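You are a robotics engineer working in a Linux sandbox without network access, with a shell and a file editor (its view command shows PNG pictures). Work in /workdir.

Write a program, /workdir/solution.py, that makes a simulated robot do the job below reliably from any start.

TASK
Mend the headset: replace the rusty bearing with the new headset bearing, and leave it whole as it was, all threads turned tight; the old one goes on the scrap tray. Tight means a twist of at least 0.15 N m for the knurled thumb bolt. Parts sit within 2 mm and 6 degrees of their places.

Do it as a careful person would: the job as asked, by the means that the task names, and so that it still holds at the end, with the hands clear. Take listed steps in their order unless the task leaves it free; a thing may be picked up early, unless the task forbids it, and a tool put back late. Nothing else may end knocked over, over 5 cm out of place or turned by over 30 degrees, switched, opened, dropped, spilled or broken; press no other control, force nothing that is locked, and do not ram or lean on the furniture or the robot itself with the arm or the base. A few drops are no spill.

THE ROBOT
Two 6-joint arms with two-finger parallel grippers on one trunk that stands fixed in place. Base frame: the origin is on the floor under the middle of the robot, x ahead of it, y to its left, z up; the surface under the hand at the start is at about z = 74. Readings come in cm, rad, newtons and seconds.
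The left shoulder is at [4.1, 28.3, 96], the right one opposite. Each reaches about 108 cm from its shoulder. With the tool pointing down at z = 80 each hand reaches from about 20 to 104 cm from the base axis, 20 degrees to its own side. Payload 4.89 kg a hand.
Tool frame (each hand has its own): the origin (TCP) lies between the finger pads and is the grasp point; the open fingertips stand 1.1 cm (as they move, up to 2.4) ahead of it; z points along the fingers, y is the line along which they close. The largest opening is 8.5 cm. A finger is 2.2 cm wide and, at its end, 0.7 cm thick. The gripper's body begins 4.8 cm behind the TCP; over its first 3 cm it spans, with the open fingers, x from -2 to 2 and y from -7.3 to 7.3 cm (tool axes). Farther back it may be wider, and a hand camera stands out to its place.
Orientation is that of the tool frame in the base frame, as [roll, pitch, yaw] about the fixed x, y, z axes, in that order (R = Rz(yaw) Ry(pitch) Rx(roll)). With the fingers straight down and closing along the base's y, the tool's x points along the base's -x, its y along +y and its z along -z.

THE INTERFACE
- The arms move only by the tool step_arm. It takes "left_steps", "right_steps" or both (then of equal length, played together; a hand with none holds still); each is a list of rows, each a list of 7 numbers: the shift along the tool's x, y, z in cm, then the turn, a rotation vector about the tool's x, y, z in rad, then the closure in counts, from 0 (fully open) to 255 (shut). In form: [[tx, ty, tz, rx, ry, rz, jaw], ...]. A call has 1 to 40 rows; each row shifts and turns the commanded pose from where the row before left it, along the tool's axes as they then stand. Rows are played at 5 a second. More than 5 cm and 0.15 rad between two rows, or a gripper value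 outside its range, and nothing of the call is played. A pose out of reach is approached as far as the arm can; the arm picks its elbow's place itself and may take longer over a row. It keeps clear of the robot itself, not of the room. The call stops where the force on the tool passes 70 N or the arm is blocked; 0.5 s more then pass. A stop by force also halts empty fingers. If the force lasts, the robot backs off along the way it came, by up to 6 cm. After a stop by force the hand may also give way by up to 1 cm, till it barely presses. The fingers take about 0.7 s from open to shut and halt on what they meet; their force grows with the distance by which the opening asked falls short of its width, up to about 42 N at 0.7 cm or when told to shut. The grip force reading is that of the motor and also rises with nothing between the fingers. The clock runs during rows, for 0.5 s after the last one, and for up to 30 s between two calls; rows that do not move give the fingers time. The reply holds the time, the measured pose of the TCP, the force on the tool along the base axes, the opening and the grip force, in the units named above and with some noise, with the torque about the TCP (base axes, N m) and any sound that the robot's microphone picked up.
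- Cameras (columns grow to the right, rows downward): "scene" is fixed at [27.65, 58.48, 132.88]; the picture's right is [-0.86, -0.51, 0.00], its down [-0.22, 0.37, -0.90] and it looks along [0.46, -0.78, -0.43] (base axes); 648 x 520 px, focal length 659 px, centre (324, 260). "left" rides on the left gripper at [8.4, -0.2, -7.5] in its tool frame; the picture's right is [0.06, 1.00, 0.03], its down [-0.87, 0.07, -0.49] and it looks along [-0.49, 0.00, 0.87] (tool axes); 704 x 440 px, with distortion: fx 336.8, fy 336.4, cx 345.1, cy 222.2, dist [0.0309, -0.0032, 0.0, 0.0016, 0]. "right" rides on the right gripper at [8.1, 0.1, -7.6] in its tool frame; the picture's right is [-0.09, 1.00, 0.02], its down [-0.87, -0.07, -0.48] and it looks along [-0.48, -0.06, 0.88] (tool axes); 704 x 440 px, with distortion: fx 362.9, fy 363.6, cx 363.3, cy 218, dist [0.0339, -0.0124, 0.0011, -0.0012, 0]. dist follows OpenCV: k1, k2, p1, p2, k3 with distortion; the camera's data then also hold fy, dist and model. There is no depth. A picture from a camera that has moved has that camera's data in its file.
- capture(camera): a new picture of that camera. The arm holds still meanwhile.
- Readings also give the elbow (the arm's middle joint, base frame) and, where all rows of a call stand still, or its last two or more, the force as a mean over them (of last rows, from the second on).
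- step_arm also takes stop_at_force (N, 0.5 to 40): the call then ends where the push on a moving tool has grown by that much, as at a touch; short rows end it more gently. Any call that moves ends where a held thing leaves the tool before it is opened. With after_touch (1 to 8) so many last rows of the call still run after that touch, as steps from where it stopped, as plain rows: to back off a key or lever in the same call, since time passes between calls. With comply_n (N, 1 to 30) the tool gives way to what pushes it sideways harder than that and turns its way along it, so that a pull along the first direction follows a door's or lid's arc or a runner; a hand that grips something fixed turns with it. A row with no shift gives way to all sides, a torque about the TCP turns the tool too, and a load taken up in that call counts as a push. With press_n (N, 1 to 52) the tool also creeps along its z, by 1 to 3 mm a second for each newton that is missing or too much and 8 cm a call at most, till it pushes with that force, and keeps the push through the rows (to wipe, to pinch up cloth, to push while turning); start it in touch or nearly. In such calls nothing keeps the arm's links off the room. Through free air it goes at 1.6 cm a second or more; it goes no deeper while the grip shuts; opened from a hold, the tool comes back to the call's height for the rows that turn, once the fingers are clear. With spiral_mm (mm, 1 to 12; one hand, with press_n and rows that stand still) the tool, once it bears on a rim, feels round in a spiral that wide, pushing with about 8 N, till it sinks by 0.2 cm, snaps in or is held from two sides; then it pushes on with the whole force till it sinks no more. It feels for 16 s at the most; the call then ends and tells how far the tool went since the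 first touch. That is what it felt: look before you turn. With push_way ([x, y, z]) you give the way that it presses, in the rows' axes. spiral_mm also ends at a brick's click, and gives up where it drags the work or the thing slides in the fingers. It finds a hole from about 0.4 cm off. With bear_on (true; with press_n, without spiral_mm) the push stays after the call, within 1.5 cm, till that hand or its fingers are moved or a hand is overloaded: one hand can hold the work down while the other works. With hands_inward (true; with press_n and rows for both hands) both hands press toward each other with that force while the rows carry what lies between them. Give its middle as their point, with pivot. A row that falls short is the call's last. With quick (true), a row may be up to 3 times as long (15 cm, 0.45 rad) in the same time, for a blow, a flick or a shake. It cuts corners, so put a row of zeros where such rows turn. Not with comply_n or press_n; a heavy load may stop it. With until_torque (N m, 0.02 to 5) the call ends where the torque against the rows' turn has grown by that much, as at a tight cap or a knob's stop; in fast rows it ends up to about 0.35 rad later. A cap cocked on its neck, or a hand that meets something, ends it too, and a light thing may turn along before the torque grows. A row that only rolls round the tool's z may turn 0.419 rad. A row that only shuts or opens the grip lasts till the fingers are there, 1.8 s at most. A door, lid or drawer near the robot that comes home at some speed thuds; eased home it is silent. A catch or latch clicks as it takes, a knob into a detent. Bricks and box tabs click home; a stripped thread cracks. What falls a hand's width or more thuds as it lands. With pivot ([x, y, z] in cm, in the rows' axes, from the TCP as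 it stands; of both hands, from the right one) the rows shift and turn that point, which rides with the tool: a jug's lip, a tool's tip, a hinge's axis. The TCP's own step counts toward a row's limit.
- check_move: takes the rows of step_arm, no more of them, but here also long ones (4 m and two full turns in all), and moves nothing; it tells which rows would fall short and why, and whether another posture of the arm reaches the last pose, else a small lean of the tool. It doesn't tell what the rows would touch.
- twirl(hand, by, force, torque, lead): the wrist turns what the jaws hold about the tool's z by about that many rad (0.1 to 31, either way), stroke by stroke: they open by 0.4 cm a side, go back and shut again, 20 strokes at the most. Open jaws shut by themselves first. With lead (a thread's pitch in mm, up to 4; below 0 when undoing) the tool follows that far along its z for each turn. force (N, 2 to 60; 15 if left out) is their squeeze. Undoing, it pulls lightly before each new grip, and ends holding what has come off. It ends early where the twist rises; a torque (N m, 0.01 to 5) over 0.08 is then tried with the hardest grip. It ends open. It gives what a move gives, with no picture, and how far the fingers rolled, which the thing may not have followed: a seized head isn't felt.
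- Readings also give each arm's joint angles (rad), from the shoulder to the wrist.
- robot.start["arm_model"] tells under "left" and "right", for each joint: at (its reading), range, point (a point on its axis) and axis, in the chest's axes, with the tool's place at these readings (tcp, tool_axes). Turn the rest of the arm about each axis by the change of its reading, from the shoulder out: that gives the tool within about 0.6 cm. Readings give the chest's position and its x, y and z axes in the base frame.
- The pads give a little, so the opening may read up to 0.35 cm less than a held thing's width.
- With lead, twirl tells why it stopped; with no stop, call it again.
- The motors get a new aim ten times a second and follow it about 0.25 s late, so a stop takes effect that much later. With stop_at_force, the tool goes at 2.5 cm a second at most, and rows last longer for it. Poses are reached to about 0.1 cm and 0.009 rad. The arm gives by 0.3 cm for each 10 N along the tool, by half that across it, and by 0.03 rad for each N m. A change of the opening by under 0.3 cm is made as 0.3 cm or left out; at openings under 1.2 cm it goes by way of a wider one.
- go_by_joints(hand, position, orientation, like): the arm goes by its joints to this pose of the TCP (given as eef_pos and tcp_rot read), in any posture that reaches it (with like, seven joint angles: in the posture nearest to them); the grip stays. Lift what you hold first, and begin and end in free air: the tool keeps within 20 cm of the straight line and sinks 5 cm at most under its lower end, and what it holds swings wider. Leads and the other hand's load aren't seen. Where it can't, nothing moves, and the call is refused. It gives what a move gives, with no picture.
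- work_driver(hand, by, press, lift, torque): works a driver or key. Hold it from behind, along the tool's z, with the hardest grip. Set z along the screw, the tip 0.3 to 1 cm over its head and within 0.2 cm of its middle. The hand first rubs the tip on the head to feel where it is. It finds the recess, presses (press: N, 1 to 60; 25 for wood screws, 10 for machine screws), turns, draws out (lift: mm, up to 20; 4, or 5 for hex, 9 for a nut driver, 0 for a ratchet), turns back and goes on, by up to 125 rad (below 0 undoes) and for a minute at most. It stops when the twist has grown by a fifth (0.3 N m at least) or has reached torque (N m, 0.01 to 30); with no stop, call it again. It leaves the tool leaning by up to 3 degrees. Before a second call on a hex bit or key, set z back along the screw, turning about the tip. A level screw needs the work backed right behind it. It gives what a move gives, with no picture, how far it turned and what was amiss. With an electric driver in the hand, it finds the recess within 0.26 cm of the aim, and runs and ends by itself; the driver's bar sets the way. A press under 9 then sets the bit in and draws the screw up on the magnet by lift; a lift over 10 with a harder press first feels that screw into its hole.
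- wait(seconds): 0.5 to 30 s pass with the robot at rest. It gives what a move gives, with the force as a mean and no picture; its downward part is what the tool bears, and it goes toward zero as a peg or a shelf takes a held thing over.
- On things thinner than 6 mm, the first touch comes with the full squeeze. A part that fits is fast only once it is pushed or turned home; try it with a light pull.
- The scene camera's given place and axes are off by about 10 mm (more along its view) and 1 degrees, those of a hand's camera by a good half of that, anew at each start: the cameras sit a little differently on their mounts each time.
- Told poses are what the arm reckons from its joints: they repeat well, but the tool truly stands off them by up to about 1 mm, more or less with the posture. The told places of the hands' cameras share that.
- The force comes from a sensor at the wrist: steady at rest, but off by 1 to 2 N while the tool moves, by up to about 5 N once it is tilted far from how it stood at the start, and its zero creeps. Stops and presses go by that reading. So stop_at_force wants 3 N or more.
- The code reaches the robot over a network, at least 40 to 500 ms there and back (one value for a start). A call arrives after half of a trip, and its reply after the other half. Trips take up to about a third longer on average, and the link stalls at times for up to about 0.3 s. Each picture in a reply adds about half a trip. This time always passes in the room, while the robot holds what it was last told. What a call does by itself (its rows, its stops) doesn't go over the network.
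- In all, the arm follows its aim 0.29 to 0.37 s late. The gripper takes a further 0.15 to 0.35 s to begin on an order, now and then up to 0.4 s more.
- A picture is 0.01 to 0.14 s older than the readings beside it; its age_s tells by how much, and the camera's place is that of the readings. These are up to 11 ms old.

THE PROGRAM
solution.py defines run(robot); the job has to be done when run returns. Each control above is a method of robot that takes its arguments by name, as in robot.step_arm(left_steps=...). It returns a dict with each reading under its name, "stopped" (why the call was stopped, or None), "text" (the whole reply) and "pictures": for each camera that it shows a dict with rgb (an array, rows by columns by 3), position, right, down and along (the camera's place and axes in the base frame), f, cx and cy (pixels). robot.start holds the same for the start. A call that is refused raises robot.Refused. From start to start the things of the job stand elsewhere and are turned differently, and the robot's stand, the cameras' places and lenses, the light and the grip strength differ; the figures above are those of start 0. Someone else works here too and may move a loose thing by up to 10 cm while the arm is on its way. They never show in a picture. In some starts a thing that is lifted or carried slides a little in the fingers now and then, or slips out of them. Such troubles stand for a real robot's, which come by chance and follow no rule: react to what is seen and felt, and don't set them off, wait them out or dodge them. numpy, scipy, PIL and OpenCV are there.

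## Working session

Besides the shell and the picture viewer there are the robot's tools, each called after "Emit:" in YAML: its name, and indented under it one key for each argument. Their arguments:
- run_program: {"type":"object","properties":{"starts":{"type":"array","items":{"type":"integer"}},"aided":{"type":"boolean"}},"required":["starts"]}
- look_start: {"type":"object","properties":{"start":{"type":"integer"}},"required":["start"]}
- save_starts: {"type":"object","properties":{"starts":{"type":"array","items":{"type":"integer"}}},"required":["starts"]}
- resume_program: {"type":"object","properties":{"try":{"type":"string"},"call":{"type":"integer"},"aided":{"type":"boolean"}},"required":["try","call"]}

Start 0 reads:
clock: 0.0
left_eef_pos: [51.52, 22.22, 120.1]
left_tcp_rot: [-3.14, 0.002, -3.14]
left_contact_force: [0.1, 0.2, 0.1]
left_moment: [-0.04, 0.0, -0.01]
left_finger_gap: 8.51
left_grasp_force: 0.0
left_joint angles: [0.136, -0.024, 0.0, 1.447, 1.424, 1.569, 0.138]
left_elbow: [4.88, 41.49, 138.51]
right_eef_pos: [48.33, -28.39, 116.41]
right_tcp_rot: [3.141, 0.0, -3.142]
right_contact_force: [0.1, 0.0, -0.2]
right_moment: [0.01, 0.01, 0.0]
right_finger_gap: 8.51
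right_grasp_force: 0.0
right_joint angles: [0.003, -0.159, 0.0, 1.662, 1.503, 1.571, 0.003]
right_elbow: [-0.68, -41.29, 137.99]
chest position: [-0.01, -0.01, 96.0]
chest axes: [[1.0, 0.0003, 0.0], [-0.0003, 1.0, 0.0], [0.0, 0.0, 1.0]]
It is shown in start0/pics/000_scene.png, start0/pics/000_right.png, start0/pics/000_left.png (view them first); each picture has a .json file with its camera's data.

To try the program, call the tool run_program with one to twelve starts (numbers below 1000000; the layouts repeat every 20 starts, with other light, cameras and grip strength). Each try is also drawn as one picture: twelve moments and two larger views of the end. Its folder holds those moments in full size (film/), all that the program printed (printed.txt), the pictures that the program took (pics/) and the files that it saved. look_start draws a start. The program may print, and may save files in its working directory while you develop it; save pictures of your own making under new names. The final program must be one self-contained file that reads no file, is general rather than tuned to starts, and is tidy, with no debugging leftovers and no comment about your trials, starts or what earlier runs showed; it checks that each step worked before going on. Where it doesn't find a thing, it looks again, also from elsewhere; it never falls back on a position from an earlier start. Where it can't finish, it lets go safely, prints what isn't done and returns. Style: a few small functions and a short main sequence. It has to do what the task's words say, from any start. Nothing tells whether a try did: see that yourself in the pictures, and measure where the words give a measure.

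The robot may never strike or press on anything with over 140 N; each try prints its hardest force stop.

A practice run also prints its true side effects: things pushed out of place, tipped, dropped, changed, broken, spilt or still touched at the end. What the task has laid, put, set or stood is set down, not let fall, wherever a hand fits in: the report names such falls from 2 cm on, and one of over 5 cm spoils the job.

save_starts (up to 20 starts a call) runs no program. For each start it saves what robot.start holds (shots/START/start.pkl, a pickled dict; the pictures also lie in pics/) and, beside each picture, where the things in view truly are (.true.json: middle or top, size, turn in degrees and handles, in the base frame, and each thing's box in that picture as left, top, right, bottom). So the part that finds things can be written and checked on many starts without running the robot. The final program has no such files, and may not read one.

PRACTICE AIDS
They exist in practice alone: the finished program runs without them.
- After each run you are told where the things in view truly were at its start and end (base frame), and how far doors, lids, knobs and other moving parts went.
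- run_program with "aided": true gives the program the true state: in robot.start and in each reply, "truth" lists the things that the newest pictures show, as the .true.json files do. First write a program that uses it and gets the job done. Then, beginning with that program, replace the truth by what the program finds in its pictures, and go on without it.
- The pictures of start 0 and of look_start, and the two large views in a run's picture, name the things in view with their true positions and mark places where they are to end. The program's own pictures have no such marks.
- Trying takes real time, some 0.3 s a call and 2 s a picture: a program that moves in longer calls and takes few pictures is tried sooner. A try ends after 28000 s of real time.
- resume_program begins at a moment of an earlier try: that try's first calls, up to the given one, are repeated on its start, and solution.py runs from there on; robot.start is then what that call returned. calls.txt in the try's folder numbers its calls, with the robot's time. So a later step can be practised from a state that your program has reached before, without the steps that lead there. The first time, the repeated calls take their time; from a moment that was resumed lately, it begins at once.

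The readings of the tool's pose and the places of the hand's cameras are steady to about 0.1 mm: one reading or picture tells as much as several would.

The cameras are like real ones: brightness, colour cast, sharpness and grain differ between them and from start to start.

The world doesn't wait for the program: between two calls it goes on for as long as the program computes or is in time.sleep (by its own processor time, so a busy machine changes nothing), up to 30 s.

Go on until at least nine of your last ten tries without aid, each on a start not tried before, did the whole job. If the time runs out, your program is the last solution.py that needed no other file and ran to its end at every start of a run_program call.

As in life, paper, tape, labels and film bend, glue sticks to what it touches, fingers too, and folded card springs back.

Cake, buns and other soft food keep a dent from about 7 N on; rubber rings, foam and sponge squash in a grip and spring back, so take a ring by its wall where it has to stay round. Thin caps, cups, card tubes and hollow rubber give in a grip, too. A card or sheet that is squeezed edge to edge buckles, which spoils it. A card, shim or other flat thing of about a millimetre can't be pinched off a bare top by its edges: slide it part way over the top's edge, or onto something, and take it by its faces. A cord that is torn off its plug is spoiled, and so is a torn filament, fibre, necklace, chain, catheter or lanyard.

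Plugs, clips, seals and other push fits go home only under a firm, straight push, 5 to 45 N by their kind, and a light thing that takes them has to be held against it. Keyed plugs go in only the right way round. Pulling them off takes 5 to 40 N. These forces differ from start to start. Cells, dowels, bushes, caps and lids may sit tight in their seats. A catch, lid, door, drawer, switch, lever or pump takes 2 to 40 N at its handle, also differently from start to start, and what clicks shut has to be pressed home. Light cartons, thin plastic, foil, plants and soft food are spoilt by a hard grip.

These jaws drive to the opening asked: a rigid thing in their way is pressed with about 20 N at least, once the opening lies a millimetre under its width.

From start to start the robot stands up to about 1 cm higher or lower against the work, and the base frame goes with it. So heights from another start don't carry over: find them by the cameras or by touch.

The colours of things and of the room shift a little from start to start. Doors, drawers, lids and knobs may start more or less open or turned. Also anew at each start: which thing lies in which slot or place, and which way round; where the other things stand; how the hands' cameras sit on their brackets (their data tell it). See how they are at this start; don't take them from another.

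```bash
cd /workdir; ls -laR . | head -50; cat start0/pics/*.json; nproc; python3 -c "import cv2,scipy,numpy;print(cv2.__version__,scipy.__version__,numpy.__version__)"
```

```text
.:
total 16
drwxr-xr-x  4 agent agent 4096 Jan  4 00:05 .
drwxr-xr-x 22 root  root  4096 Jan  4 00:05 ..
drwxr-xr-x  2 agent agent 4096 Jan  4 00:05 pics
drwxr-xr-x  3 agent agent 4096 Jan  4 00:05 start0

./pics:
total 8
drwxr-xr-x 2 agent agent 4096 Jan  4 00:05 .
drwxr-xr-x 4 agent agent 4096 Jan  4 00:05 ..

./start0:
total 12
drwxr-xr-x 3 agent agent 4096 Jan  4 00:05 .
drwxr-xr-x 4 agent agent 4096 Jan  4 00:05 ..
drwxr-xr-x 2 agent agent 4096 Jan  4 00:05 pics

./start0/pics:
total 1260
drwxr-xr-x 2 agent agent   4096 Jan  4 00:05 .
drwxr-xr-x 3 agent agent   4096 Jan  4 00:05 ..
-rw-r--r-- 1 agent agent    270 Jan  1  1970 000_left.json
-rw-r--r-- 1 agent agent 363567 Jan  1  1970 000_left.png
-rw-r--r-- 1 agent agent    278 Jan  1  1970 000_right.json
-rw-r--r-- 1 agent agent 464198 Jan  1  1970 000_right.png
-rw-r--r-- 1 agent agent    195 Jan  1  1970 000_scene.json
-rw-r--r-- 1 agent agent 434576 Jan  1  1970 000_scene.png
{"position": [43.19, 22.1, 127.61], "right": [-0.0628, 0.9974, -0.035], "down": [0.8702, 0.0719, 0.4873], "along": [0.4886, 0.0002, -0.8725], "f": 336.8, "cx": 345.1, "cy": 222.2, "fy": 336.4, "dist": [0.0309, -0.0032, 0.0, 0.0016, 0], "model": "radial", "age_s": 0.083}{"position": [40.27, -28.26, 124.09], "right": [0.0851, 0.9962, -0.0189], "down": [0.8731, -0.0654, 0.4831], "along": [0.4801, -0.0576, -0.8753], "f": 362.9, "cx": 363.3, "cy": 218.0, "fy": 363.6, "dist": [0.0339, -0.0124, 0.0011, -0.0012, 0], "model": "radial", "age_s": 0.102}{"position": [27.65, 58.48, 132.88], "right": [-0.8603, -0.5097, 0.0], "down": [-0.2201, 0.3715, -0.902], "along": [0.4598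, -0.776, -0.4318], "f": 658.8, "cx": 324.0, "cy": 260.0, "age_s": 0.094}2
4.12.0 1.16.1 2.3.5
```

View /workdir/start0/pics/000_scene.png

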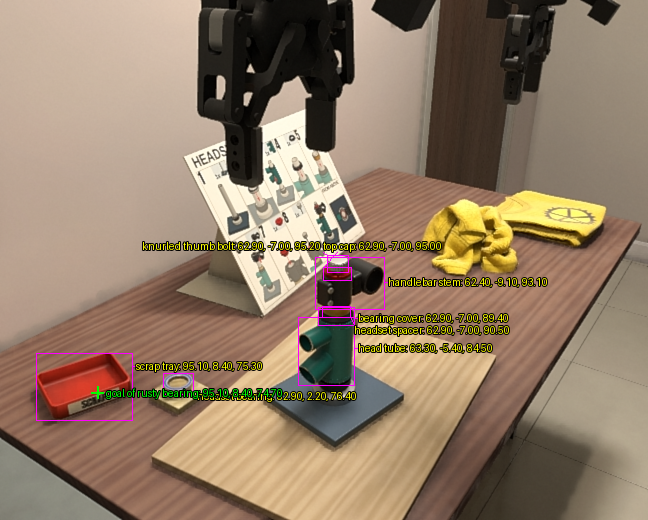

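View /workdir/start0/pics/000_right.png

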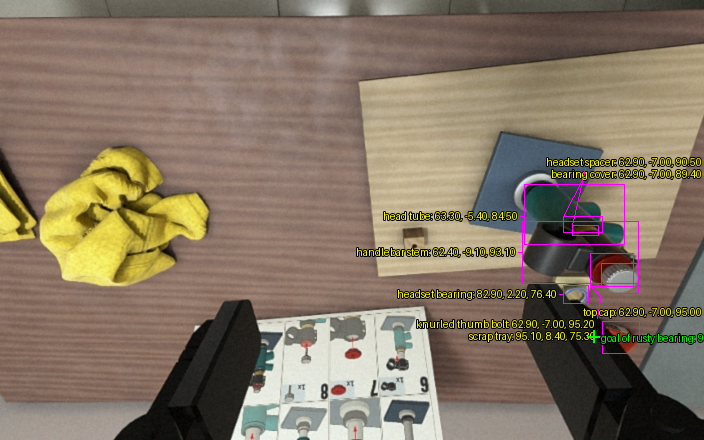

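View /workdir/start0/pics/000_left.png

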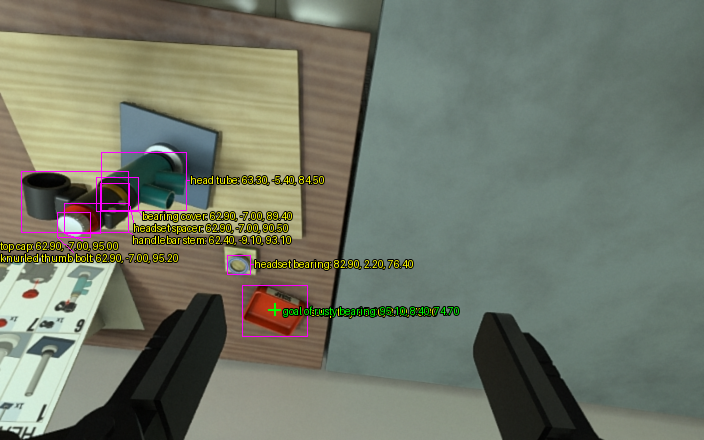

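Emit:
save_starts:
  starts: [0,1,2,3,4,5,6,7,8,9,10,11,12,13,14,15,16,17,18,19]

```text
shots/0: start.pkl, pics/000_scene.true.json, pics/000_right.true.json, pics/000_left.true.json
shots/1: start.pkl, pics/000_scene.true.json, pics/000_right.true.json, pics/000_left.true.json
shots/2: start.pkl, pics/000_scene.true.json, pics/000_right.true.json, pics/000_left.true.json
shots/3: start.pkl, pics/000_scene.true.json, pics/000_right.true.json, pics/000_left.true.json
shots/4: start.pkl, pics/000_scene.true.json, pics/000_right.true.json, pics/000_left.true.json
shots/5: start.pkl, pics/000_scene.true.json, pics/000_right.true.json, pics/000_left.true.json
shots/6: start.pkl, pics/000_scene.true.json, pics/000_right.true.json, pics/000_left.true.json
shots/7: start.pkl, pics/000_scene.true.json, pics/000_right.true.json, pics/000_left.true.json
shots/8: start.pkl, pics/000_scene.true.json, pics/000_right.true.json, pics/000_left.true.json
shots/9: start.pkl, pics/000_scene.true.json, pics/000_right.true.json, pics/000_left.true.json
shots/10: start.pkl, pics/000_scene.true.json, pics/000_right.true.json, pics/000_left.true.json
shots/11: start.pkl, pics/000_scene.true.json, pics/000_right.true.json, pics/000_left.true.json
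shots/12: start.pkl, pics/000_scene.true.json, pics/000_right.true.json, pics/000_left.true.json
shots/13: start.pkl, pics/000_scene.true.json, pics/000_right.true.json, pics/000_left.true.json
shots/14: start.pkl, pics/000_scene.true.json, pics/000_right.true.json, pics/000_left.true.json
shots/15: start.pkl, pics/000_scene.true.json, pics/000_right.true.json, pics/000_left.true.json
shots/16: start.pkl, pics/000_scene.true.json, pics/000_right.true.json, pics/000_left.true.json
shots/17: start.pkl, pics/000_scene.true.json, pics/000_right.true.json, pics/000_left.true.json
shots/18: start.pkl, pics/000_scene.true.json, pics/000_right.true.json, pics/000_left.true.json
shots/19: start.pkl, pics/000_scene.true.json, pics/000_right.true.json, pics/000_left.true.json
```

```bash
cd /workdir; ls shots/0 shots/0/pics; cat shots/0/pics/000_scene.true.json; echo; cat shots/0/pics/000_right.true.json; echo; python3 -c "
import pickle
s=pickle.load(open('shots/0/start.pkl','rb'))
for k,v in s.items():
    if k=='pictures':
        for c,p in v.items(): print(c,{a:(b if a!='rgb' else b.shape) for a,b in p.items()})
    else: print(k,':',v)
"
```

```text
shots/0:
pics
start.pkl

shots/0/pics:
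000_left.json
000_left.png
000_left.true.json
000_right.json
000_right.png
000_right.true.json
000_scene.json
000_scene.png
000_scene.true.json
{"time_s": 0.0, "things": [{"name": "headset bearing", "centre": [82.9, 2.2, 76.4], "size": [4.1, 4.1, 0.7], "yaw": 86.0, "tilt": 0, "foot_top_z": [76.0, 76.7], "box": [163, 373, 193, 394]}, {"name": "head tube", "centre": [63.3, -5.4, 84.5], "size": [8.1, 4.8, 9.0], "yaw": -105.0, "tilt": 0, "foot_top_z": [80.0, 89.0], "box": [298, 317, 354, 385]}, {"name": "bearing cover", "centre": [62.9, -7.0, 89.4], "size": [4.7, 4.7, 0.9], "yaw": -105.0, "tilt": 0, "foot_top_z": [89.0, 89.9], "box": [318, 307, 354, 325]}, {"name": "headset spacer", "centre": [62.9, -7.0, 90.5], "size": [3.6, 3.6, 1.2], "yaw": -105.0, "tilt": 0, "foot_top_z": [89.9, 91.1], "box": [322, 306, 350, 317]}, {"name": "handlebar stem", "centre": [62.4, -9.1, 93.1], "size": [9.7, 4.0, 4.0], "yaw": -105.0, "tilt": 0, "foot_top_z": [91.0, 95.1], "box": [315, 257, 384, 309]}, {"name": "top cap", "centre": [62.9, -7.0, 95.0], "size": [3.5, 3.5, 1.1], "yaw": -105.0, "tilt": 0, "foot_top_z": [94.5, 95.6], "box": [323, 267, 351, 280]}, {"name": "knurled thumb bolt", "centre": [62.9, -7.0, 95.2], "size": [2.5, 2.5, 4.0], "yaw": -105.0, "tilt": 0, "foot_top_z": [93.2, 97.2], "box": [327, 255, 348, 272]}, {"name": "scrap tray", "centre": [95.1, 8.4, 75.3], "size": [11.0, 9.0, 2.6], "yaw": -115.0, "tilt": 0, "foot_top_z": [74.0, 76.6], "box": [36, 353, 132, 420]}]}
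{"time_s": 0.0, "things": [{"name": "headset bearing", "centre": [82.9, 2.2, 76.4], "size": [4.1, 4.1, 0.7], "yaw": 86.0, "tilt": 0, "foot_top_z": [76.0, 76.7], "box": [563, 285, 588, 303]}, {"name": "head tube", "centre": [63.3, -5.4, 84.5], "size": [8.1, 4.8, 9.0], "yaw": -105.0, "tilt": 0, "foot_top_z": [80.0, 89.0], "box": [524, 184, 624, 244]}, {"name": "bearing cover", "centre": [62.9, -7.0, 89.4], "size": [4.7, 4.7, 0.9], "yaw": -105.0, "tilt": 0, "foot_top_z": [89.0, 89.9], "box": [563, 216, 602, 232]}, {"name": "headset spacer", "centre": [62.9, -7.0, 90.5], "size": [3.6, 3.6, 1.2], "yaw": -105.0, "tilt": 0, "foot_top_z": [89.9, 91.1], "box": [572, 225, 598, 235]}, {"name": "handlebar stem", "centre": [62.4, -9.1, 93.1], "size": [9.7, 4.0, 4.0], "yaw": -105.0, "tilt": 0, "foot_top_z": [91.0, 95.1], "box": [522, 221, 638, 283]}, {"name": "top cap", "centre": [62.9, -7.0, 95.0], "size": [3.5, 3.5, 1.1], "yaw": -105.0, "tilt": 0, "foot_top_z": [94.5, 95.6], "box": [590, 253, 633, 286]}, {"name": "knurled thumb bolt", "centre": [62.9, -7.0, 95.2], "size": [2.5, 2.5, 4.0], "yaw": -105.0, "tilt": 0, "foot_top_z": [93.2, 97.2], "box": [601, 263, 638, 293]}, {"name": "scrap tray", "centre": [95.1, 8.4, 75.3], "size": [11.0, 9.0, 2.6], "yaw": -115.0, "tilt": 0, "foot_top_z": [74.0, 76.6], "box": [602, 321, 639, 353]}]}
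stopped : None
text : clock: 0.0
left_eef_pos: [51.52, 22.22, 120.1]
left_tcp_rot: [-3.14, 0.002, -3.14]
left_contact_force: [0.1, 0.2, 0.1]
left_moment: [-0.04, 0.0, -0.01]
left_finger_gap: 8.51
left_grasp_force: 0.0
left_joint angles: [0.136, -0.024, 0.0, 1.447, 1.424, 1.569, 0.138]
left_elbow: [4.88, 41.49, 138.51]
right_eef_pos: [48.33, -28.39, 116.41]
right_tcp_rot: [3.141, 0.0, -3.142]
right_contact_force: [0.1, 0.0, -0.2]
right_moment: [0.01, 0.01, 0.0]
right_finger_gap: 8.51
right_grasp_force: 0.0
right_joint angles: [0.003, -0.159, 0.0, 1.662, 1.503, 1.571, 0.003]
right_elbow: [-0.68, -41.29, 137.99]
chest position: [-0.01, -0.01, 96.0]
chest axes: [[1.0, 0.0003, 0.0], [-0.0003, 1.0, 0.0], [0.0, 0.0, 1.0]]
clock : 0.0
left_eef_pos : [51.52, 22.22, 120.1]
left_tcp_rot : [-3.14, 0.002, -3.14]
left_contact_force : [0.1, 0.2, 0.1]
left_moment : [-0.04, 0.0, -0.01]
left_finger_gap : 8.51
left_grasp_force : 0.0
left_joint angles : [0.136, -0.024, 0.0, 1.447, 1.424, 1.569, 0.138]
left_elbow : [4.88, 41.49, 138.51]
right_eef_pos : [48.33, -28.39, 116.41]
right_tcp_rot : [3.141, 0.0, -3.142]
right_contact_force : [0.1, 0.0, -0.2]
right_moment : [0.01, 0.01, 0.0]
right_finger_gap : 8.51
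right_grasp_force : 0.0
right_joint angles : [0.003, -0.159, 0.0, 1.662, 1.503, 1.571, 0.003]
right_elbow : [-0.68, -41.29, 137.99]
chest position : [-0.01, -0.01, 96.0]
chest axes : [[1.0, 0.0003, 0.0], [-0.0003, 1.0, 0.0], [0.0, 0.0, 1.0]]
scene {'position': array([ 27.65,  58.48, 132.88]), 'right': array([-0.8603, -0.5097,  0.    ]), 'down': array([-0.2201,  0.3715, -0.902 ]), 'along': array([ 0.4598, -0.776 , -0.4318]), 'f': 658.8, 'cx': 324.0, 'cy': 260.0, 'age_s': 0.094, 'rgb': (520, 648, 3)}
right {'position': array([ 40.27, -28.26, 124.09]), 'right': array([ 0.0851,  0.9962, -0.0189]), 'down': array([ 0.8731, -0.0654,  0.4831]), 'along': array([ 0.4801, -0.0576, -0.8753]), 'f': 362.9, 'cx': 363.3, 'cy': 218.0, 'fy': 363.6, 'dist': array([ 0.0339, -0.0124,  0.0011, -0.0012,  0.    ]), 'model': 'radial', 'age_s': 0.102, 'rgb': (440, 704, 3)}
left {'position': array([ 43.19,  22.1 , 127.61]), 'right': array([-0.0628,  0.9974, -0.035 ]), 'down': array([0.8702, 0.0719, 0.4873]), 'along': array([ 4.886e-01,  2.000e-04, -8.725e-01]), 'f': 336.8, 'cx': 345.1, 'cy': 222.2, 'fy': 336.4, 'dist': array([ 0.0309, -0.0032,  0.    ,  0.0016,  0.    ]), 'model': 'radial', 'age_s': 0.083, 'rgb': (440, 704, 3)}
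arm_model : {'left': {'at': [0.13631, -0.02461, 0.00017, 1.44688, 1.42489, 1.56992, 0.13806], 'range': [[-2.96706, 2.96706], [-1.65806, 1.95477], [0.0, 0.0], [0.03491, 2.86234], [-1.15192, 4.76475], [-2.96706, 2.96706], [-3.05433, 3.05433]], 'point': [[6.0, 42.0, 0.0], [4.13, 28.33, 0.0], [4.13, 28.33, 0.0], [4.87, 41.45, 42.49], [43.28, 36.18, 48.28], [41.55, 23.6, 48.28], [51.49, 22.23, 38.31]], 'axis': [[0.0, 0.0, -1.0], [0.1359, 0.9907, 0.0], [0.0, 0.0, 0.0], [0.1359, 0.9907, 0.0], [-0.1359, -0.9907, 0.0], [0.9907, -0.1359, 0.0026], [-0.0024, 0.0013, 1.0]], 'slides': [False, False, False, False, False, False, False], 'tcp': [51.52, 22.21, 24.11], 'tool_axes': [[-1.0, -0.0017, -0.0024], [-0.0017, 1.0, -0.0013], [0.0024, -0.0013, -1.0]]}, 'right': {'at': [0.00436, -0.159, 0.0, 1.66208, 1.50308, 1.57062, 0.00436], 'range': [[-2.96706, 2.96706], [-1.65806, 1.95477], [0.0, 0.0], [0.03491, 2.86234], [-1.15192, 4.76475], [-2.96706, 2.96706], [-3.05433, 3.05433]], 'point': [[6.0, -42.0, 0.0], [5.94, -28.2, 0.0], [5.94, -28.2, 0.0], [-0.74, -41.33, 41.96], [38.37, -41.16, 44.62], [38.32, -28.46, 44.62], [48.32, -28.42, 34.62]], 'axis': [[0.0, 0.0, 1.0], [-0.0043, 1.0, 0.0], [0.0, 0.0, 0.0], [-0.0043, 1.0, 0.0], [0.0043, -1.0, 0.0], [-1.0, -0.0043, -0.0001], [0.0001, 0.0002, -1.0]], 'slides': [False, False, False, False, False, False, False], 'tcp': [48.32, -28.41, 20.42], 'tool_axes': [[-1.0, 0.0, -0.0001], [0.0, 1.0, 0.0002], [0.0001, 0.0002, -1.0]]}}
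```

```bash
cd /workdir; mkdir -p tmp; python3 -c "
import cv2,numpy as np
for cam in ['scene','left','right']:
  for h in range(2):
    ims=[cv2.imread(f'shots/{i}/pics/000_{cam}.png') for i in range(h*10,h*10+10)]
    for i,im in enumerate(ims): cv2.putText(im,str(i+h*10),(10,30),0,1,(0,0,255),2)
    ims+= [ims[0]*0]*2
    m=np.vstack([np.hstack(ims[r*3:r*3+3]) for r in range(4)])
    cv2.imwrite(f'tmp/m_{cam}{h}.jpg',m)
"
```

```text
(no output)
```

View /workdir/tmp/m_scene0.jpg

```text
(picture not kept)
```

View /workdir/tmp/m_scene1.jpg

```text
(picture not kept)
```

```bash
cd /workdir; python3 -c "
import json,pickle
for i in range(20):
    T={}
    for c in ['scene','left','right']:
        for t in json.load(open(f'shots/{i}/pics/000_{c}.true.json'))['things']: T.setdefault(t['name'],t).setdefault('cams',[]).append(c[0])
    s=pickle.load(open(f'shots/{i}/start.pkl','rb'))
    print(i,s['left_eef_pos'],s['right_eef_pos'],s['pictures']['scene']['position'])
    for n,t in T.items():
        if i<3 or n in('headset bearing','scrap tray','knurled thumb bolt'): print('   ',n,t['centre'],t['size'],t['yaw'],t['foot_top_z'],''.join(t['cams']))
    print('    ',[ (n[-6:],t['size']) for n,t in T.items() if n not in('headset bearing','scrap tray','knurled thumb bolt')] if i in (5,9,13) else len(T))
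"
```

```text
0 [51.52, 22.22, 120.1] [48.33, -28.39, 116.41] [ 27.65  58.48 132.88]
    headset bearing [82.9, 2.2, 76.4] [4.1, 4.1, 0.7] 86.0 [76.0, 76.7] slr
    head tube [63.3, -5.4, 84.5] [8.1, 4.8, 9.0] -105.0 [80.0, 89.0] slr
    bearing cover [62.9, -7.0, 89.4] [4.7, 4.7, 0.9] -105.0 [89.0, 89.9] slr
    headset spacer [62.9, -7.0, 90.5] [3.6, 3.6, 1.2] -105.0 [89.9, 91.1] slr
    handlebar stem [62.4, -9.1, 93.1] [9.7, 4.0, 4.0] -105.0 [91.0, 95.1] slr
    top cap [62.9, -7.0, 95.0] [3.5, 3.5, 1.1] -105.0 [94.5, 95.6] slr
    knurled thumb bolt [62.9, -7.0, 95.2] [2.5, 2.5, 4.0] -105.0 [93.2, 97.2] slr
    scrap tray [95.1, 8.4, 75.3] [11.0, 9.0, 2.6] -115.0 [74.0, 76.6] slr
     8
1 [47.4, 0.65, 115.08] [48.38, -40.32, 114.35] [   8.19 -115.29  181.65]
    headset bearing [74.0, -9.9, 76.3] [4.1, 4.1, 0.7] 89.0 [75.9, 76.6] slr
    head tube [52.5, -21.7, 84.4] [8.1, 4.8, 9.0] -77.0 [79.9, 88.9] slr
    bearing cover [52.8, -23.3, 89.3] [4.7, 4.7, 0.9] -77.0 [88.9, 89.8] slr
    headset spacer [52.8, -23.3, 90.4] [3.6, 3.6, 1.2] -77.0 [89.8, 91.0] slr
    handlebar stem [53.3, -25.4, 93.0] [9.7, 4.0, 4.0] -77.0 [90.9, 95.0] slr
    top cap [52.8, -23.3, 94.9] [3.5, 3.5, 1.1] -77.0 [94.4, 95.5] slr
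    knurled thumb bolt [52.8, -23.3, 95.1] [2.5, 2.5, 4.0] -77.0 [93.1, 97.1] slr
    scrap tray [95.2, -7.1, 75.2] [11.0, 9.0, 2.6] -178.0 [73.9, 76.5] slr
    fork stand [52.8, -23.3, 84.9] [14.0, 14.0, 19.6] -77.0 [75.1, 94.7] slr
    headset board [50.9, -25.0, 76.0] [44.0, 31.0, 4.2] -94.0 [73.9, 78.1] slr
     10
2 [53.35, 17.22, 116.47] [53.0, -29.82, 122.42] [ 23.14   8.86 169.3 ]
    headset bearing [80.9, 5.5, 77.0] [4.1, 4.1, 0.7] 95.0 [76.6, 77.3] slr
    head tube [64.5, -8.1, 85.1] [8.1, 4.8, 9.0] -91.0 [80.6, 89.6] slr
    bearing cover [64.5, -9.8, 90.0] [4.7, 4.7, 0.9] -91.0 [89.6, 90.5] slr
    headset spacer [64.5, -9.8, 91.0] [3.6, 3.6, 1.2] -91.0 [90.4, 91.7] slr
    handlebar stem [64.5, -11.9, 93.6] [9.7, 4.0, 4.0] -91.0 [91.6, 95.7] slr
    top cap [64.5, -9.8, 95.6] [3.5, 3.5, 1.1] -91.0 [95.0, 96.2] slr
    knurled thumb bolt [64.5, -9.8, 95.7] [2.5, 2.5, 4.0] -91.0 [93.7, 97.7] slr
    scrap tray [96.4, 9.9, 75.9] [11.0, 9.0, 2.6] -161.0 [74.6, 77.2] slr
     8
3 [45.98, 11.38, 119.11] [55.41, -34.43, 113.81] [ -18.   -134.27  186.37]
    headset bearing [76.1, 0.6, 75.6] [4.1, 4.1, 0.7] 95.0 [75.3, 76.0] slr
    knurled thumb bolt [60.9, -12.1, 94.4] [2.5, 2.5, 4.0] -85.0 [92.4, 96.4] slr
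    scrap tray [79.9, 16.0, 74.6] [11.0, 9.0, 2.6] 110.0 [73.3, 75.9] slr
     10
4 [53.56, 16.48, 114.42] [60.18, -38.97, 118.02] [-12.62  75.73 135.03]
    headset bearing [72.0, 3.9, 76.1] [4.1, 4.1, 0.7] 88.0 [75.7, 76.4] slr
    knurled thumb bolt [50.7, -10.6, 94.8] [2.5, 2.5, 4.0] -109.0 [92.8, 96.8] slr
    scrap tray [85.4, 4.7, 75.0] [11.0, 9.0, 2.6] -132.0 [73.7, 76.3] slr
     9
5 [45.93, 11.81, 117.39] [43.06, -19.75, 124.0] [ 33.32   0.26 179.48]
    headset bearing [76.9, 3.6, 77.3] [4.1, 4.1, 0.7] 87.0 [77.0, 77.7] slr
    knurled thumb bolt [57.0, -7.5, 96.1] [2.5, 2.5, 4.0] -79.0 [94.1, 98.1] slr
    scrap tray [88.4, 8.1, 76.3] [11.0, 9.0, 2.6] 150.0 [75.0, 77.6] slr
     [('d tube', [8.1, 4.8, 9.0]), (' cover', [4.7, 4.7, 0.9]), ('spacer', [3.6, 3.6, 1.2]), ('r stem', [9.7, 4.0, 4.0]), ('op cap', [3.5, 3.5, 1.1]), (' stand', [14.0, 14.0, 19.6])]
6 [46.18, 10.66, 120.78] [54.55, -28.06, 111.72] [   4.54 -129.35  198.8 ]
    headset bearing [79.0, -1.5, 75.5] [4.1, 4.1, 0.7] 93.0 [75.2, 75.9] slr
    knurled thumb bolt [60.8, -10.6, 94.3] [2.5, 2.5, 4.0] -92.0 [92.3, 96.3] slr
    scrap tray [91.6, 12.5, 74.4] [11.0, 9.0, 2.6] -124.0 [73.1, 75.7] slr
     10
7 [45.58, 13.06, 119.01] [49.81, -25.5, 120.13] [ -16.22 -132.55  183.35]
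    headset bearing [76.4, -1.6, 76.3] [4.1, 4.1, 0.7] 90.0 [76.0, 76.7] slr
    knurled thumb bolt [59.6, -10.1, 95.1] [2.5, 2.5, 4.0] -64.0 [93.1, 97.1] slr
    scrap tray [91.0, 6.6, 75.3] [11.0, 9.0, 2.6] -42.0 [74.0, 76.6] slr
     8
8 [52.68, 18.99, 117.49] [51.52, -22.15, 119.61] [ -3.14  83.52 117.29]
    headset bearing [76.8, 8.1, 75.9] [4.1, 4.1, 0.7] 91.0 [75.6, 76.3] slr
    knurled thumb bolt [60.5, -4.8, 94.7] [2.5, 2.5, 4.0] -97.0 [92.7, 96.7] slr
    scrap tray [89.2, 10.6, 74.9] [11.0, 9.0, 2.6] 165.0 [73.6, 76.2] slr
     8
9 [50.94, 23.44, 115.79] [52.58, -19.51, 120.06] [ -2.92 -77.66 170.38]
    headset bearing [72.0, 10.9, 75.8] [4.1, 4.1, 0.7] 90.0 [75.5, 76.2] slr
    knurled thumb bolt [54.3, -4.0, 94.6] [2.5, 2.5, 4.0] -106.0 [92.6, 96.6] slr
    scrap tray [86.3, 14.6, 74.8] [11.0, 9.0, 2.6] -135.0 [73.5, 76.1] slr
     [('d tube', [8.1, 4.8, 9.0]), (' cover', [4.7, 4.7, 0.9]), ('spacer', [3.6, 3.6, 1.2]), ('r stem', [9.7, 4.0, 4.0]), ('op cap', [3.5, 3.5, 1.1]), (' stand', [14.0, 14.0, 19.6])]
10 [45.29, 14.13, 122.0] [60.25, -22.92, 113.12] [ 43.71  45.04 161.33]
    headset bearing [82.9, 5.8, 75.4] [4.1, 4.1, 0.7] 88.0 [75.1, 75.8] slr
    knurled thumb bolt [65.2, -5.6, 94.2] [2.5, 2.5, 4.0] -74.0 [92.2, 96.2] slr
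    scrap tray [93.7, 14.9, 74.4] [11.0, 9.0, 2.6] 92.0 [73.1, 75.7] slr
     10
11 [52.75, 18.91, 117.41] [53.59, -27.38, 119.32] [ 33.05 -77.07 145.72]
    headset bearing [82.1, 10.8, 76.2] [4.1, 4.1, 0.7] 97.0 [75.8, 76.5] slr
    knurled thumb bolt [65.7, -8.3, 95.0] [2.5, 2.5, 4.0] -66.0 [93.0, 97.0] slr
    scrap tray [91.3, 11.8, 75.1] [11.0, 9.0, 2.6] 116.0 [73.8, 76.4] slr
     8
12 [53.95, 15.27, 117.23] [48.1, -28.82, 119.68] [ 23.84 -73.09 152.42]
    headset bearing [74.3, 8.4, 75.8] [4.1, 4.1, 0.7] 94.0 [75.4, 76.1] slr
    knurled thumb bolt [55.5, -5.9, 94.6] [2.5, 2.5, 4.0] -93.0 [92.6, 96.6] slr
    scrap tray [77.7, -1.5, 74.7] [11.0, 9.0, 2.6] -88.0 [73.4, 76.0] slr
     9
13 [53.04, 18.28, 115.13] [43.73, -18.38, 122.76] [-10.62  74.51 129.13]
    headset bearing [79.7, 6.4, 76.6] [4.1, 4.1, 0.7] 94.0 [76.2, 76.9] slr
    knurled thumb bolt [62.3, -6.4, 95.4] [2.5, 2.5, 4.0] -106.0 [93.4, 97.4] slr
    scrap tray [91.6, 11.9, 75.5] [11.0, 9.0, 2.6] 135.0 [74.2, 76.8] slr
     [('d tube', [8.1, 4.8, 9.0]), (' cover', [4.7, 4.7, 0.9]), ('spacer', [3.6, 3.6, 1.2]), ('r stem', [9.7, 4.0, 4.0]), ('op cap', [3.5, 3.5, 1.1]), (' stand', [14.0, 14.0, 19.6])]
14 [47.35, 2.37, 117.9] [57.38, -56.88, 112.59] [ 26.62  43.52 126.74]
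    headset bearing [74.4, -12.6, 75.6] [4.1, 4.1, 0.7] 85.0 [75.3, 76.0] slr
    knurled thumb bolt [54.0, -24.2, 94.4] [2.5, 2.5, 4.0] -104.0 [92.4, 96.4] slr
    scrap tray [89.5, -9.0, 74.6] [11.0, 9.0, 2.6] 28.0 [73.3, 75.9] slr
     10
15 [51.54, 22.12, 120.83] [52.06, -20.73, 120.21] [  8.65 -62.06 122.38]
    headset bearing [77.3, 13.1, 76.0] [4.1, 4.1, 0.7] 94.0 [75.7, 76.4] slr
    knurled thumb bolt [61.9, 0.2, 94.8] [2.5, 2.5, 4.0] -84.0 [92.8, 96.8] slr
    scrap tray [92.8, 16.3, 75.0] [11.0, 9.0, 2.6] 171.0 [73.7, 76.3] slr
     8
16 [51.3, 22.65, 121.77] [51.55, -22.03, 113.47] [ 22.05  36.63 157.37]
    headset bearing [76.6, 7.8, 75.4] [4.1, 4.1, 0.7] 92.0 [75.0, 75.7] slr
    knurled thumb bolt [57.9, -7.8, 94.2] [2.5, 2.5, 4.0] -103.0 [92.2, 96.2] slr
    scrap tray [89.7, 7.3, 74.3] [11.0, 9.0, 2.6] 125.0 [73.0, 75.6] slr
     10
17 [54.49, 13.17, 115.83] [48.75, -27.6, 118.45] [ 10.22  22.69 162.16]
    headset bearing [71.9, 4.2, 76.8] [4.1, 4.1, 0.7] 93.0 [76.4, 77.1] slr
    knurled thumb bolt [53.7, -9.8, 95.5] [2.5, 2.5, 4.0] -71.0 [93.5, 97.5] slr
    scrap tray [84.2, 13.1, 75.7] [11.0, 9.0, 2.6] -171.0 [74.4, 77.0] slr
     9
18 [45.18, 14.33, 119.08] [52.84, -18.7, 119.31] [  8.4  -83.31 133.09]
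    headset bearing [79.2, 7.6, 76.7] [4.1, 4.1, 0.7] 85.0 [76.4, 77.1] slr
    knurled thumb bolt [59.0, -6.0, 95.5] [2.5, 2.5, 4.0] -88.0 [93.5, 97.5] slr
    scrap tray [76.8, 24.6, 75.7] [11.0, 9.0, 2.6] -95.0 [74.4, 77.0] slr
     9
19 [46.94, 6.66, 116.69] [55.1, -51.43, 120.08] [ -44.57 -126.02  175.57]
    headset bearing [69.8, -14.2, 75.6] [4.1, 4.1, 0.7] 84.0 [75.3, 76.0] slr
    knurled thumb bolt [50.7, -21.7, 94.4] [2.5, 2.5, 4.0] -87.0 [92.4, 96.4] slr
    scrap tray [86.7, -8.0, 74.6] [11.0, 9.0, 2.6] 117.0 [73.3, 75.9] slr
     8
```

```bash
cd /workdir; python3 -c "
import cv2,numpy as np
a=cv2.imread('shots/5/pics/000_scene.png')[0:220,250:560]
b=cv2.imread('shots/15/pics/000_scene.png')[270:490,180:335]
c=cv2.imread('shots/14/pics/000_scene.png')[265:485,285:440]
m=np.vstack([a,np.hstack([b,c])])
cv2.imwrite('tmp/a.jpg',cv2.resize(m,None,fx=3.5,fy=3.5,interpolation=cv2.INTER_CUBIC))
"
```

```text
(no output)
```

View /workdir/tmp/a.jpg

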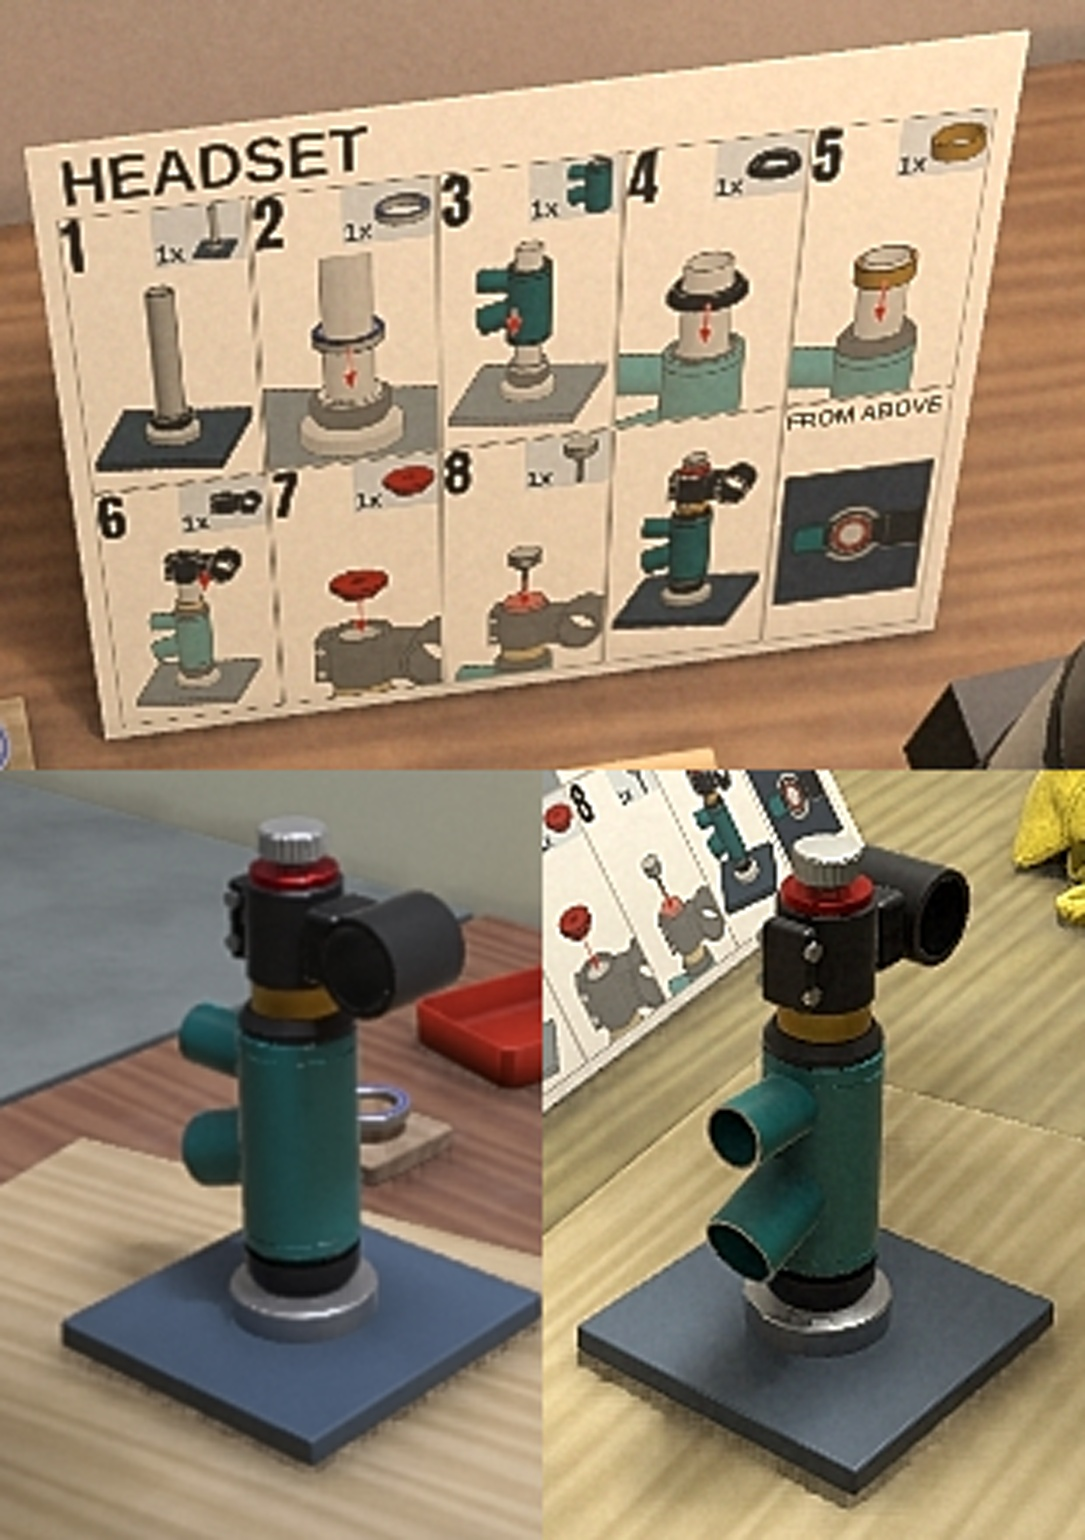

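```bash
cd /workdir; mkdir -p dev; cat > dev/base.py <<'EOF'
import pickle
import numpy as np
from scipy.spatial.transform import Rotation as Rot

def tool_axes(heading, tilt=0.0):
    """Fingers down, leaning by tilt toward heading (deg); camera behind."""
    return Rot.from_euler('ZY', [heading, -tilt], degrees=True).as_matrix() @ np.diag([-1., 1, -1])

class Hand:
    def __init__(s, robot, side):
        s.robot, s.side, s.r, s.jaw = robot, side, robot.start, 0
        s.n = 0
    @property
    def pos(s): return np.array(s.r[s.side + '_eef_pos'])
    @property
    def R(s): return Rot.from_euler('xyz', s.r[s.side + '_tcp_rot']).as_matrix()
    @property
    def gap(s): return s.r[s.side + '_finger_gap']
    @property
    def force(s): return np.array(s.r[s.side + '_contact_force'])
    def show(s, tag='', full=False):
        r = s.r; k = s.side + '_'
        print(tag, 't', r['clock'], r[k+'eef_pos'], r[k+'tcp_rot'], 'F', r[k+'contact_force'], 'M', r[k+'moment'], 'gap', r[k+'finger_gap'], r[k+'grasp_force'], r['stopped'] or '')
        extra = [l for l in r['text'].split('\n') if not l.startswith(('left_', 'right_', 'chest', 'clock')) or 'mean' in l]
        if full: print('   ', extra, {a: b for a, b in r.items() if not a.startswith(('left_', 'right_', 'chest', 'clock', 'text', 'pictures', 'truth', 'stopped'))})
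    def rows(s, rows, **kw):
        s.r = s.robot.step_arm(**{s.side + '_steps': [[float(v) for v in r] for r in rows]}, **kw)
        return s.r
    def move(s, pos, R=None, step=4.0, turn=0.14, jaw=None, still=0, **kw):
        if jaw is not None: s.jaw = jaw
        p0, R0 = s.pos, s.R
        R = R0 if R is None else R
        rv = Rot.from_matrix(R0.T @ R).as_rotvec()
        d = np.asarray(pos, float) - p0
        n = int(max(1, np.ceil(np.linalg.norm(d) / step), np.ceil(np.linalg.norm(rv) / turn)))
        rows = [[*((R0 @ Rot.from_rotvec(rv * i / n).as_matrix()).T @ d / n), *(rv / n), s.jaw] for i in range(n)]
        rows += [[0] * 6 + [s.jaw]] * still
        for i in range(0, len(rows), 40):
            if s.rows(rows[i:i + 40], **kw)['stopped']: break
        return s.r
    def grip(s, jaw, n=3, **kw):
        s.jaw = jaw
        return s.rows([[0] * 6 + [jaw]] * n, **kw)
    def shot(s, name=None, cam=None):
        cam = cam or s.side
        r = s.robot.capture(camera=cam)
        p = dict(r['pictures'][cam])
        if cam + '_eef_pos' in r:
            p['tcp'] = np.array(r[cam + '_eef_pos']); p['rot'] = r[cam + '_tcp_rot']
        else:
            p['tcp'] = s.pos; p['rot'] = s.r[s.side + '_tcp_rot']
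        p['truth'] = r.get('truth')
        s.n += 1
        pickle.dump(p, open(f'{name or s.side + str(s.n)}.pkl', 'wb'))
        s.last = r
        return p
    def look(s, target, heading, tilt, dist, **kw):
        R = tool_axes(heading, tilt)
        cam = np.asarray(target) - dist * (R @ [-0.485, 0, 0.875])
        return s.move(cam - R @ [8.2, 0, -7.5], R, **kw)

def truth(r):
    t = r['truth']
    t = t['things'] if isinstance(t, dict) else t
    return {x['name']: x for x in t}
EOF
cat > dev/e1.py <<'EOF'
def run(robot):
    print(robot.start['truth'])
    T = truth(robot.start)
    H = Hand(robot, 'right')
    b = np.array(T['knurled thumb bolt']['centre']); b[2] = T['knurled thumb bolt']['foot_top_z'][1]
    H.look([68, -8, 75], 0, -20, 55); H.show('over', True); print(H.r['text']); print(H.r.keys(), H.r['pictures'].keys()); H.shot()
    print(H.last.keys())
    H.look(b, 0, 0, 20); H.show(); H.shot()
    H.look(b, -50, 0, 20); H.show(); H.shot()
    H.look(b, 45, -15, 20); H.show(); H.shot()
    H.look(b, 90, 0, 20); H.show(); H.shot()
    H.look(b, 140, 0, 20); H.show(); H.shot(); print(H.r['right_joint angles'])
    H.move(b + [0, 0, 4], tool_axes(75)); H.show(); H.shot()
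    H.move(b + [0, 0, 4], tool_axes(-15)); H.show(); H.shot()
    H.move(b + [-10, 2, 6], tool_axes(-15, 20))
    H.look(b - [0, 0, 3], -15, 55, 19); H.show(); H.shot(); print(H.r['right_joint angles'])
    H.shot('s1', 'scene')
    H.look(b - [0, 0, 16], -15, 50, 19); H.show(); H.shot()
    H.shot('s2', 'scene')
    H.shot('l1', 'left')
EOF
cat dev/base.py dev/e1.py > solution.py
python3 -c "
import pickle,numpy as np
from scipy.spatial.transform import Rotation as Rot
np.set_printoptions(precision=2,suppress=True)
for i in range(0,20,2):
    s=pickle.load(open(f'shots/{i}/start.pkl','rb'))
    for h in ['right']:
        R=Rot.from_euler('xyz',s[h+'_tcp_rot']).as_matrix();p=s['pictures'][h]
        print(i,R.T@(p['position']-s[h+'_eef_pos']),R.T@p['along'],R.T@p['right'],p['f'],p['cx'],p['cy'],p['rgb'].shape,s[h+'_tcp_rot'],s['chest axes'][2])
"
```

```text
0 [ 8.06  0.13 -7.68] [-0.48 -0.06  0.88] [-0.08  1.    0.02] 362.9 363.3 218.0 (440, 704, 3) [3.141, 0.0, -3.142] [0.0, 0.0, 1.0]
2 [ 8.03  0.06 -7.69] [-0.46 -0.06  0.89] [-0.1   1.    0.01] 336.0 346.6 216.5 (440, 704, 3) [3.142, 0.0, -3.14] [0.0, 0.0, 1.0]
4 [ 7.69  0.35 -7.69] [-0.42 -0.04  0.9 ] [-0.03  1.    0.03] 377.7 335.7 225.0 (440, 704, 3) [-3.142, 0.0, -3.14] [0.0, 0.0, 1.0]
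6 [ 7.78  0.56 -7.39] [-0.41  0.06  0.91] [-0.    1.   -0.06] 405.4 355.0 214.6 (440, 704, 3) [-3.14, 0.0, -3.142] [0.0, 0.0, 1.0]
8 [ 8.14 -0.61 -8.03] [-0.5  -0.02  0.87] [-0.05  1.   -0.  ] 355.5 348.3 228.1 (440, 704, 3) [-3.141, 0.002, -3.142] [0.0, 0.0, 1.0]
10 [ 8.44  0.56 -7.89] [-0.46 -0.06  0.88] [0.02 1.   0.08] 423.9 332.2 223.9 (440, 704, 3) [-3.142, 0.0, 3.142] [0.0, 0.0, 1.0]
12 [ 7.85  0.38 -7.75] [-0.39  0.01  0.92] [-0.04  1.   -0.02] 373.4 332.6 219.0 (440, 704, 3) [-3.141, 0.0, -3.141] [0.0, 0.0, 1.0]
14 [ 8.27  0.31 -7.49] [-0.46  0.04  0.89] [ 0.01  1.   -0.03] 402.8 333.5 219.4 (440, 704, 3) [3.141, 0.0, -3.141] [0.0, 0.0, 1.0]
16 [ 8.47  0.13 -7.89] [-0.39 -0.06  0.92] [0.01 1.   0.07] 423.7 347.0 220.1 (440, 704, 3) [-3.141, 0.0, 3.141] [0.0, 0.0, 1.0]
18 [ 7.79 -0.63 -7.53] [-0.38 -0.    0.93] [0. 1. 0.] 374.8 368.4 217.0 (440, 704, 3) [-3.141, 0.0, -3.142] [0.0, 0.0, 1.0]
```

Emit:
run_program:
  starts: [0]
  aided: true

```text
start 0: the program ran to its end; ended at 29 s after 24 calls; force stops 0; side effects: none; picture: runs/002_start0/film.png
truly, at the start (base frame, cm): headset bearing middle [82.9, 2.2, 76.4], turned 86.0 degrees; head tube middle [63.3, -5.4, 84.5], turned -105.0 degrees; bearing cover middle [62.9, -7.0, 89.4], turned -105.0 degrees; headset spacer middle [62.9, -7.0, 90.5], turned -105.0 degrees; handlebar stem middle [62.4, -9.1, 93.1], turned -105.0 degrees; top cap middle [62.9, -7.0, 95.0], turned -105.0 degrees; knurled thumb bolt middle [62.9, -7.0, 95.2], turned -105.0 degrees; scrap tray middle [95.1, 8.4, 75.3], turned -115.0 degrees
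truly, at the end (base frame, cm): headset bearing middle [82.9, 2.2, 76.4], turned 86.0 degrees; head tube middle [63.3, -5.4, 84.5], turned -105.0 degrees; bearing cover middle [62.9, -7.0, 89.4], turned -105.0 degrees; headset spacer middle [62.9, -7.0, 90.5], turned -105.0 degrees; handlebar stem middle [62.4, -9.1, 93.1], turned -105.0 degrees; top cap middle [62.9, -7.0, 95.0], turned -105.0 degrees; knurled thumb bolt middle [62.9, -7.0, 95.2], turned -105.0 degrees; rusty bearing middle [62.9, -7.0, 80.2], turned -105.0 degrees; scrap tray middle [95.1, 8.4, 75.3], turned -115.0 degrees; fork stand middle [62.9, -7.0, 85.0], turned -105.0 degrees; headset board middle [61.8, -8.0, 76.1], turned -89.0 degrees
0 
    ["right joints allow a turn about the tool's z of: [2.793, -3.316]"] {"right joints allow a turn about the tool's z of": [2.793, -3.316]}
clock: 2.3
left_eef_pos: [51.55, 22.23, 120.07]
left_tcp_rot: [-3.14, 0.002, -3.14]
left_contact_force: [0.3, -0.1, -0.1]
left_moment: [0.02, 0.04, 0.0]
left_finger_gap: 8.51
left_grasp_force: 0.0
left_joint angles: [0.136, -0.024, 0.0, 1.447, 1.426, 1.569, 0.138]
left_elbow: [4.88, 41.49, 138.51]
right_eef_pos: [64.51, -8.05, 119.5]
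right_tcp_rot: [3.141, -0.345, -3.138]
right_contact_force: [1.4, -0.9, -0.1]
right_moment: [0.12, 0.17, -0.04]
right_finger_gap: 8.51
right_grasp_force: 0.0
right_joint angles: [0.291, 0.792, 0.0, 0.253, 0.714, 1.475, 0.272]
right_elbow: [34.8, -32.6, 125.89]
right joints allow a turn about the tool's z of: [2.793, -3.316]
chest position: [0.02, -0.01, 96.0]
chest axes: [[1.0, 0.0002, -0.0002], [-0.0002, 1.0, 0.0], [0.0002, 0.0, 1.0]]
dict_keys(['stopped', 'text', 'clock', 'left_eef_pos', 'left_tcp_rot', 'left_contact_force', 'left_moment', 'left_finger_gap', 'left_grasp_force', 'left_joint angles', 'left_elbow', 'right_eef_pos', 'right_tcp_rot', 'right_contact_force', 'right_moment', 'right_finger_gap', 'right_grasp_force', 'right_joint angles', 'right_elbow', "right joints allow a turn about the tool's z of", 'chest position', 'chest axes', 'truth', 'pictures']) dict_keys([])
dict_keys(['stopped', 'text', 'taken', 'truth', 'pictures'])
 t 4.4 [61.31, -7.01, 107.25] [3.141, -0.003, -3.142] F [0.8, 0.2, 0.0] M [-0.01, 0.1, 0.01] gap 8.51 0.0 
 t 7.0 [61.99, -5.84, 107.12] [-3.136, 0.002, 2.264] F [-0.2, 0.4, 0.1] M [-0.05, -0.02, 0.01] gap 8.51 0.1 
 t 10.6 [63.68, -6.22, 107.24] [-3.14, -0.26, -2.355] F [0.4, -0.9, -0.4] M [0.12, 0.04, -0.04] gap 8.51 0.0 
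 t 12.9 [62.98, -8.45, 107.24] [3.141, 0.005, -1.569] F [0.7, 0.2, -0.5] M [-0.02, 0.14, 0.01] gap 8.51 0.1 
 t 15.4 [63.98, -7.97, 107.16] [3.14, 0.0, -0.698] F [0.5, -0.7, 0.1] M [0.08, 0.08, 0.0] gap 8.51 0.0 
[0.33, 0.408, 0.0, 1.257, 1.663, 1.573, -2.114]
 t 18.4 [62.96, -6.99, 101.18] [3.14, -0.002, -1.832] F [-0.1, 0.3, 0.3] M [-0.03, -0.01, 0.0] gap 8.51 0.0 
 t 21.9 [62.94, -7.0, 101.28] [3.14, 0.004, 2.876] F [0.0, -0.3, -0.8] M [0.03, 0.01, 0.02] gap 8.51 0.0 
 t 25.7 [55.12, -4.93, 98.66] [-3.138, 0.956, 2.885] F [-1.7, -1.6, 0.4] M [0.12, -0.04, 0.22] gap 8.51 0.0 
[0.691, 0.387, 0.0, 2.019, 3.094, 2.299, 0.679]
 t 28.0 [55.51, -4.96, 86.21] [3.139, 0.876, 2.876] F [-0.8, -1.7, -0.5] M [0.1, -0.1, 0.19] gap 8.51 0.1
```

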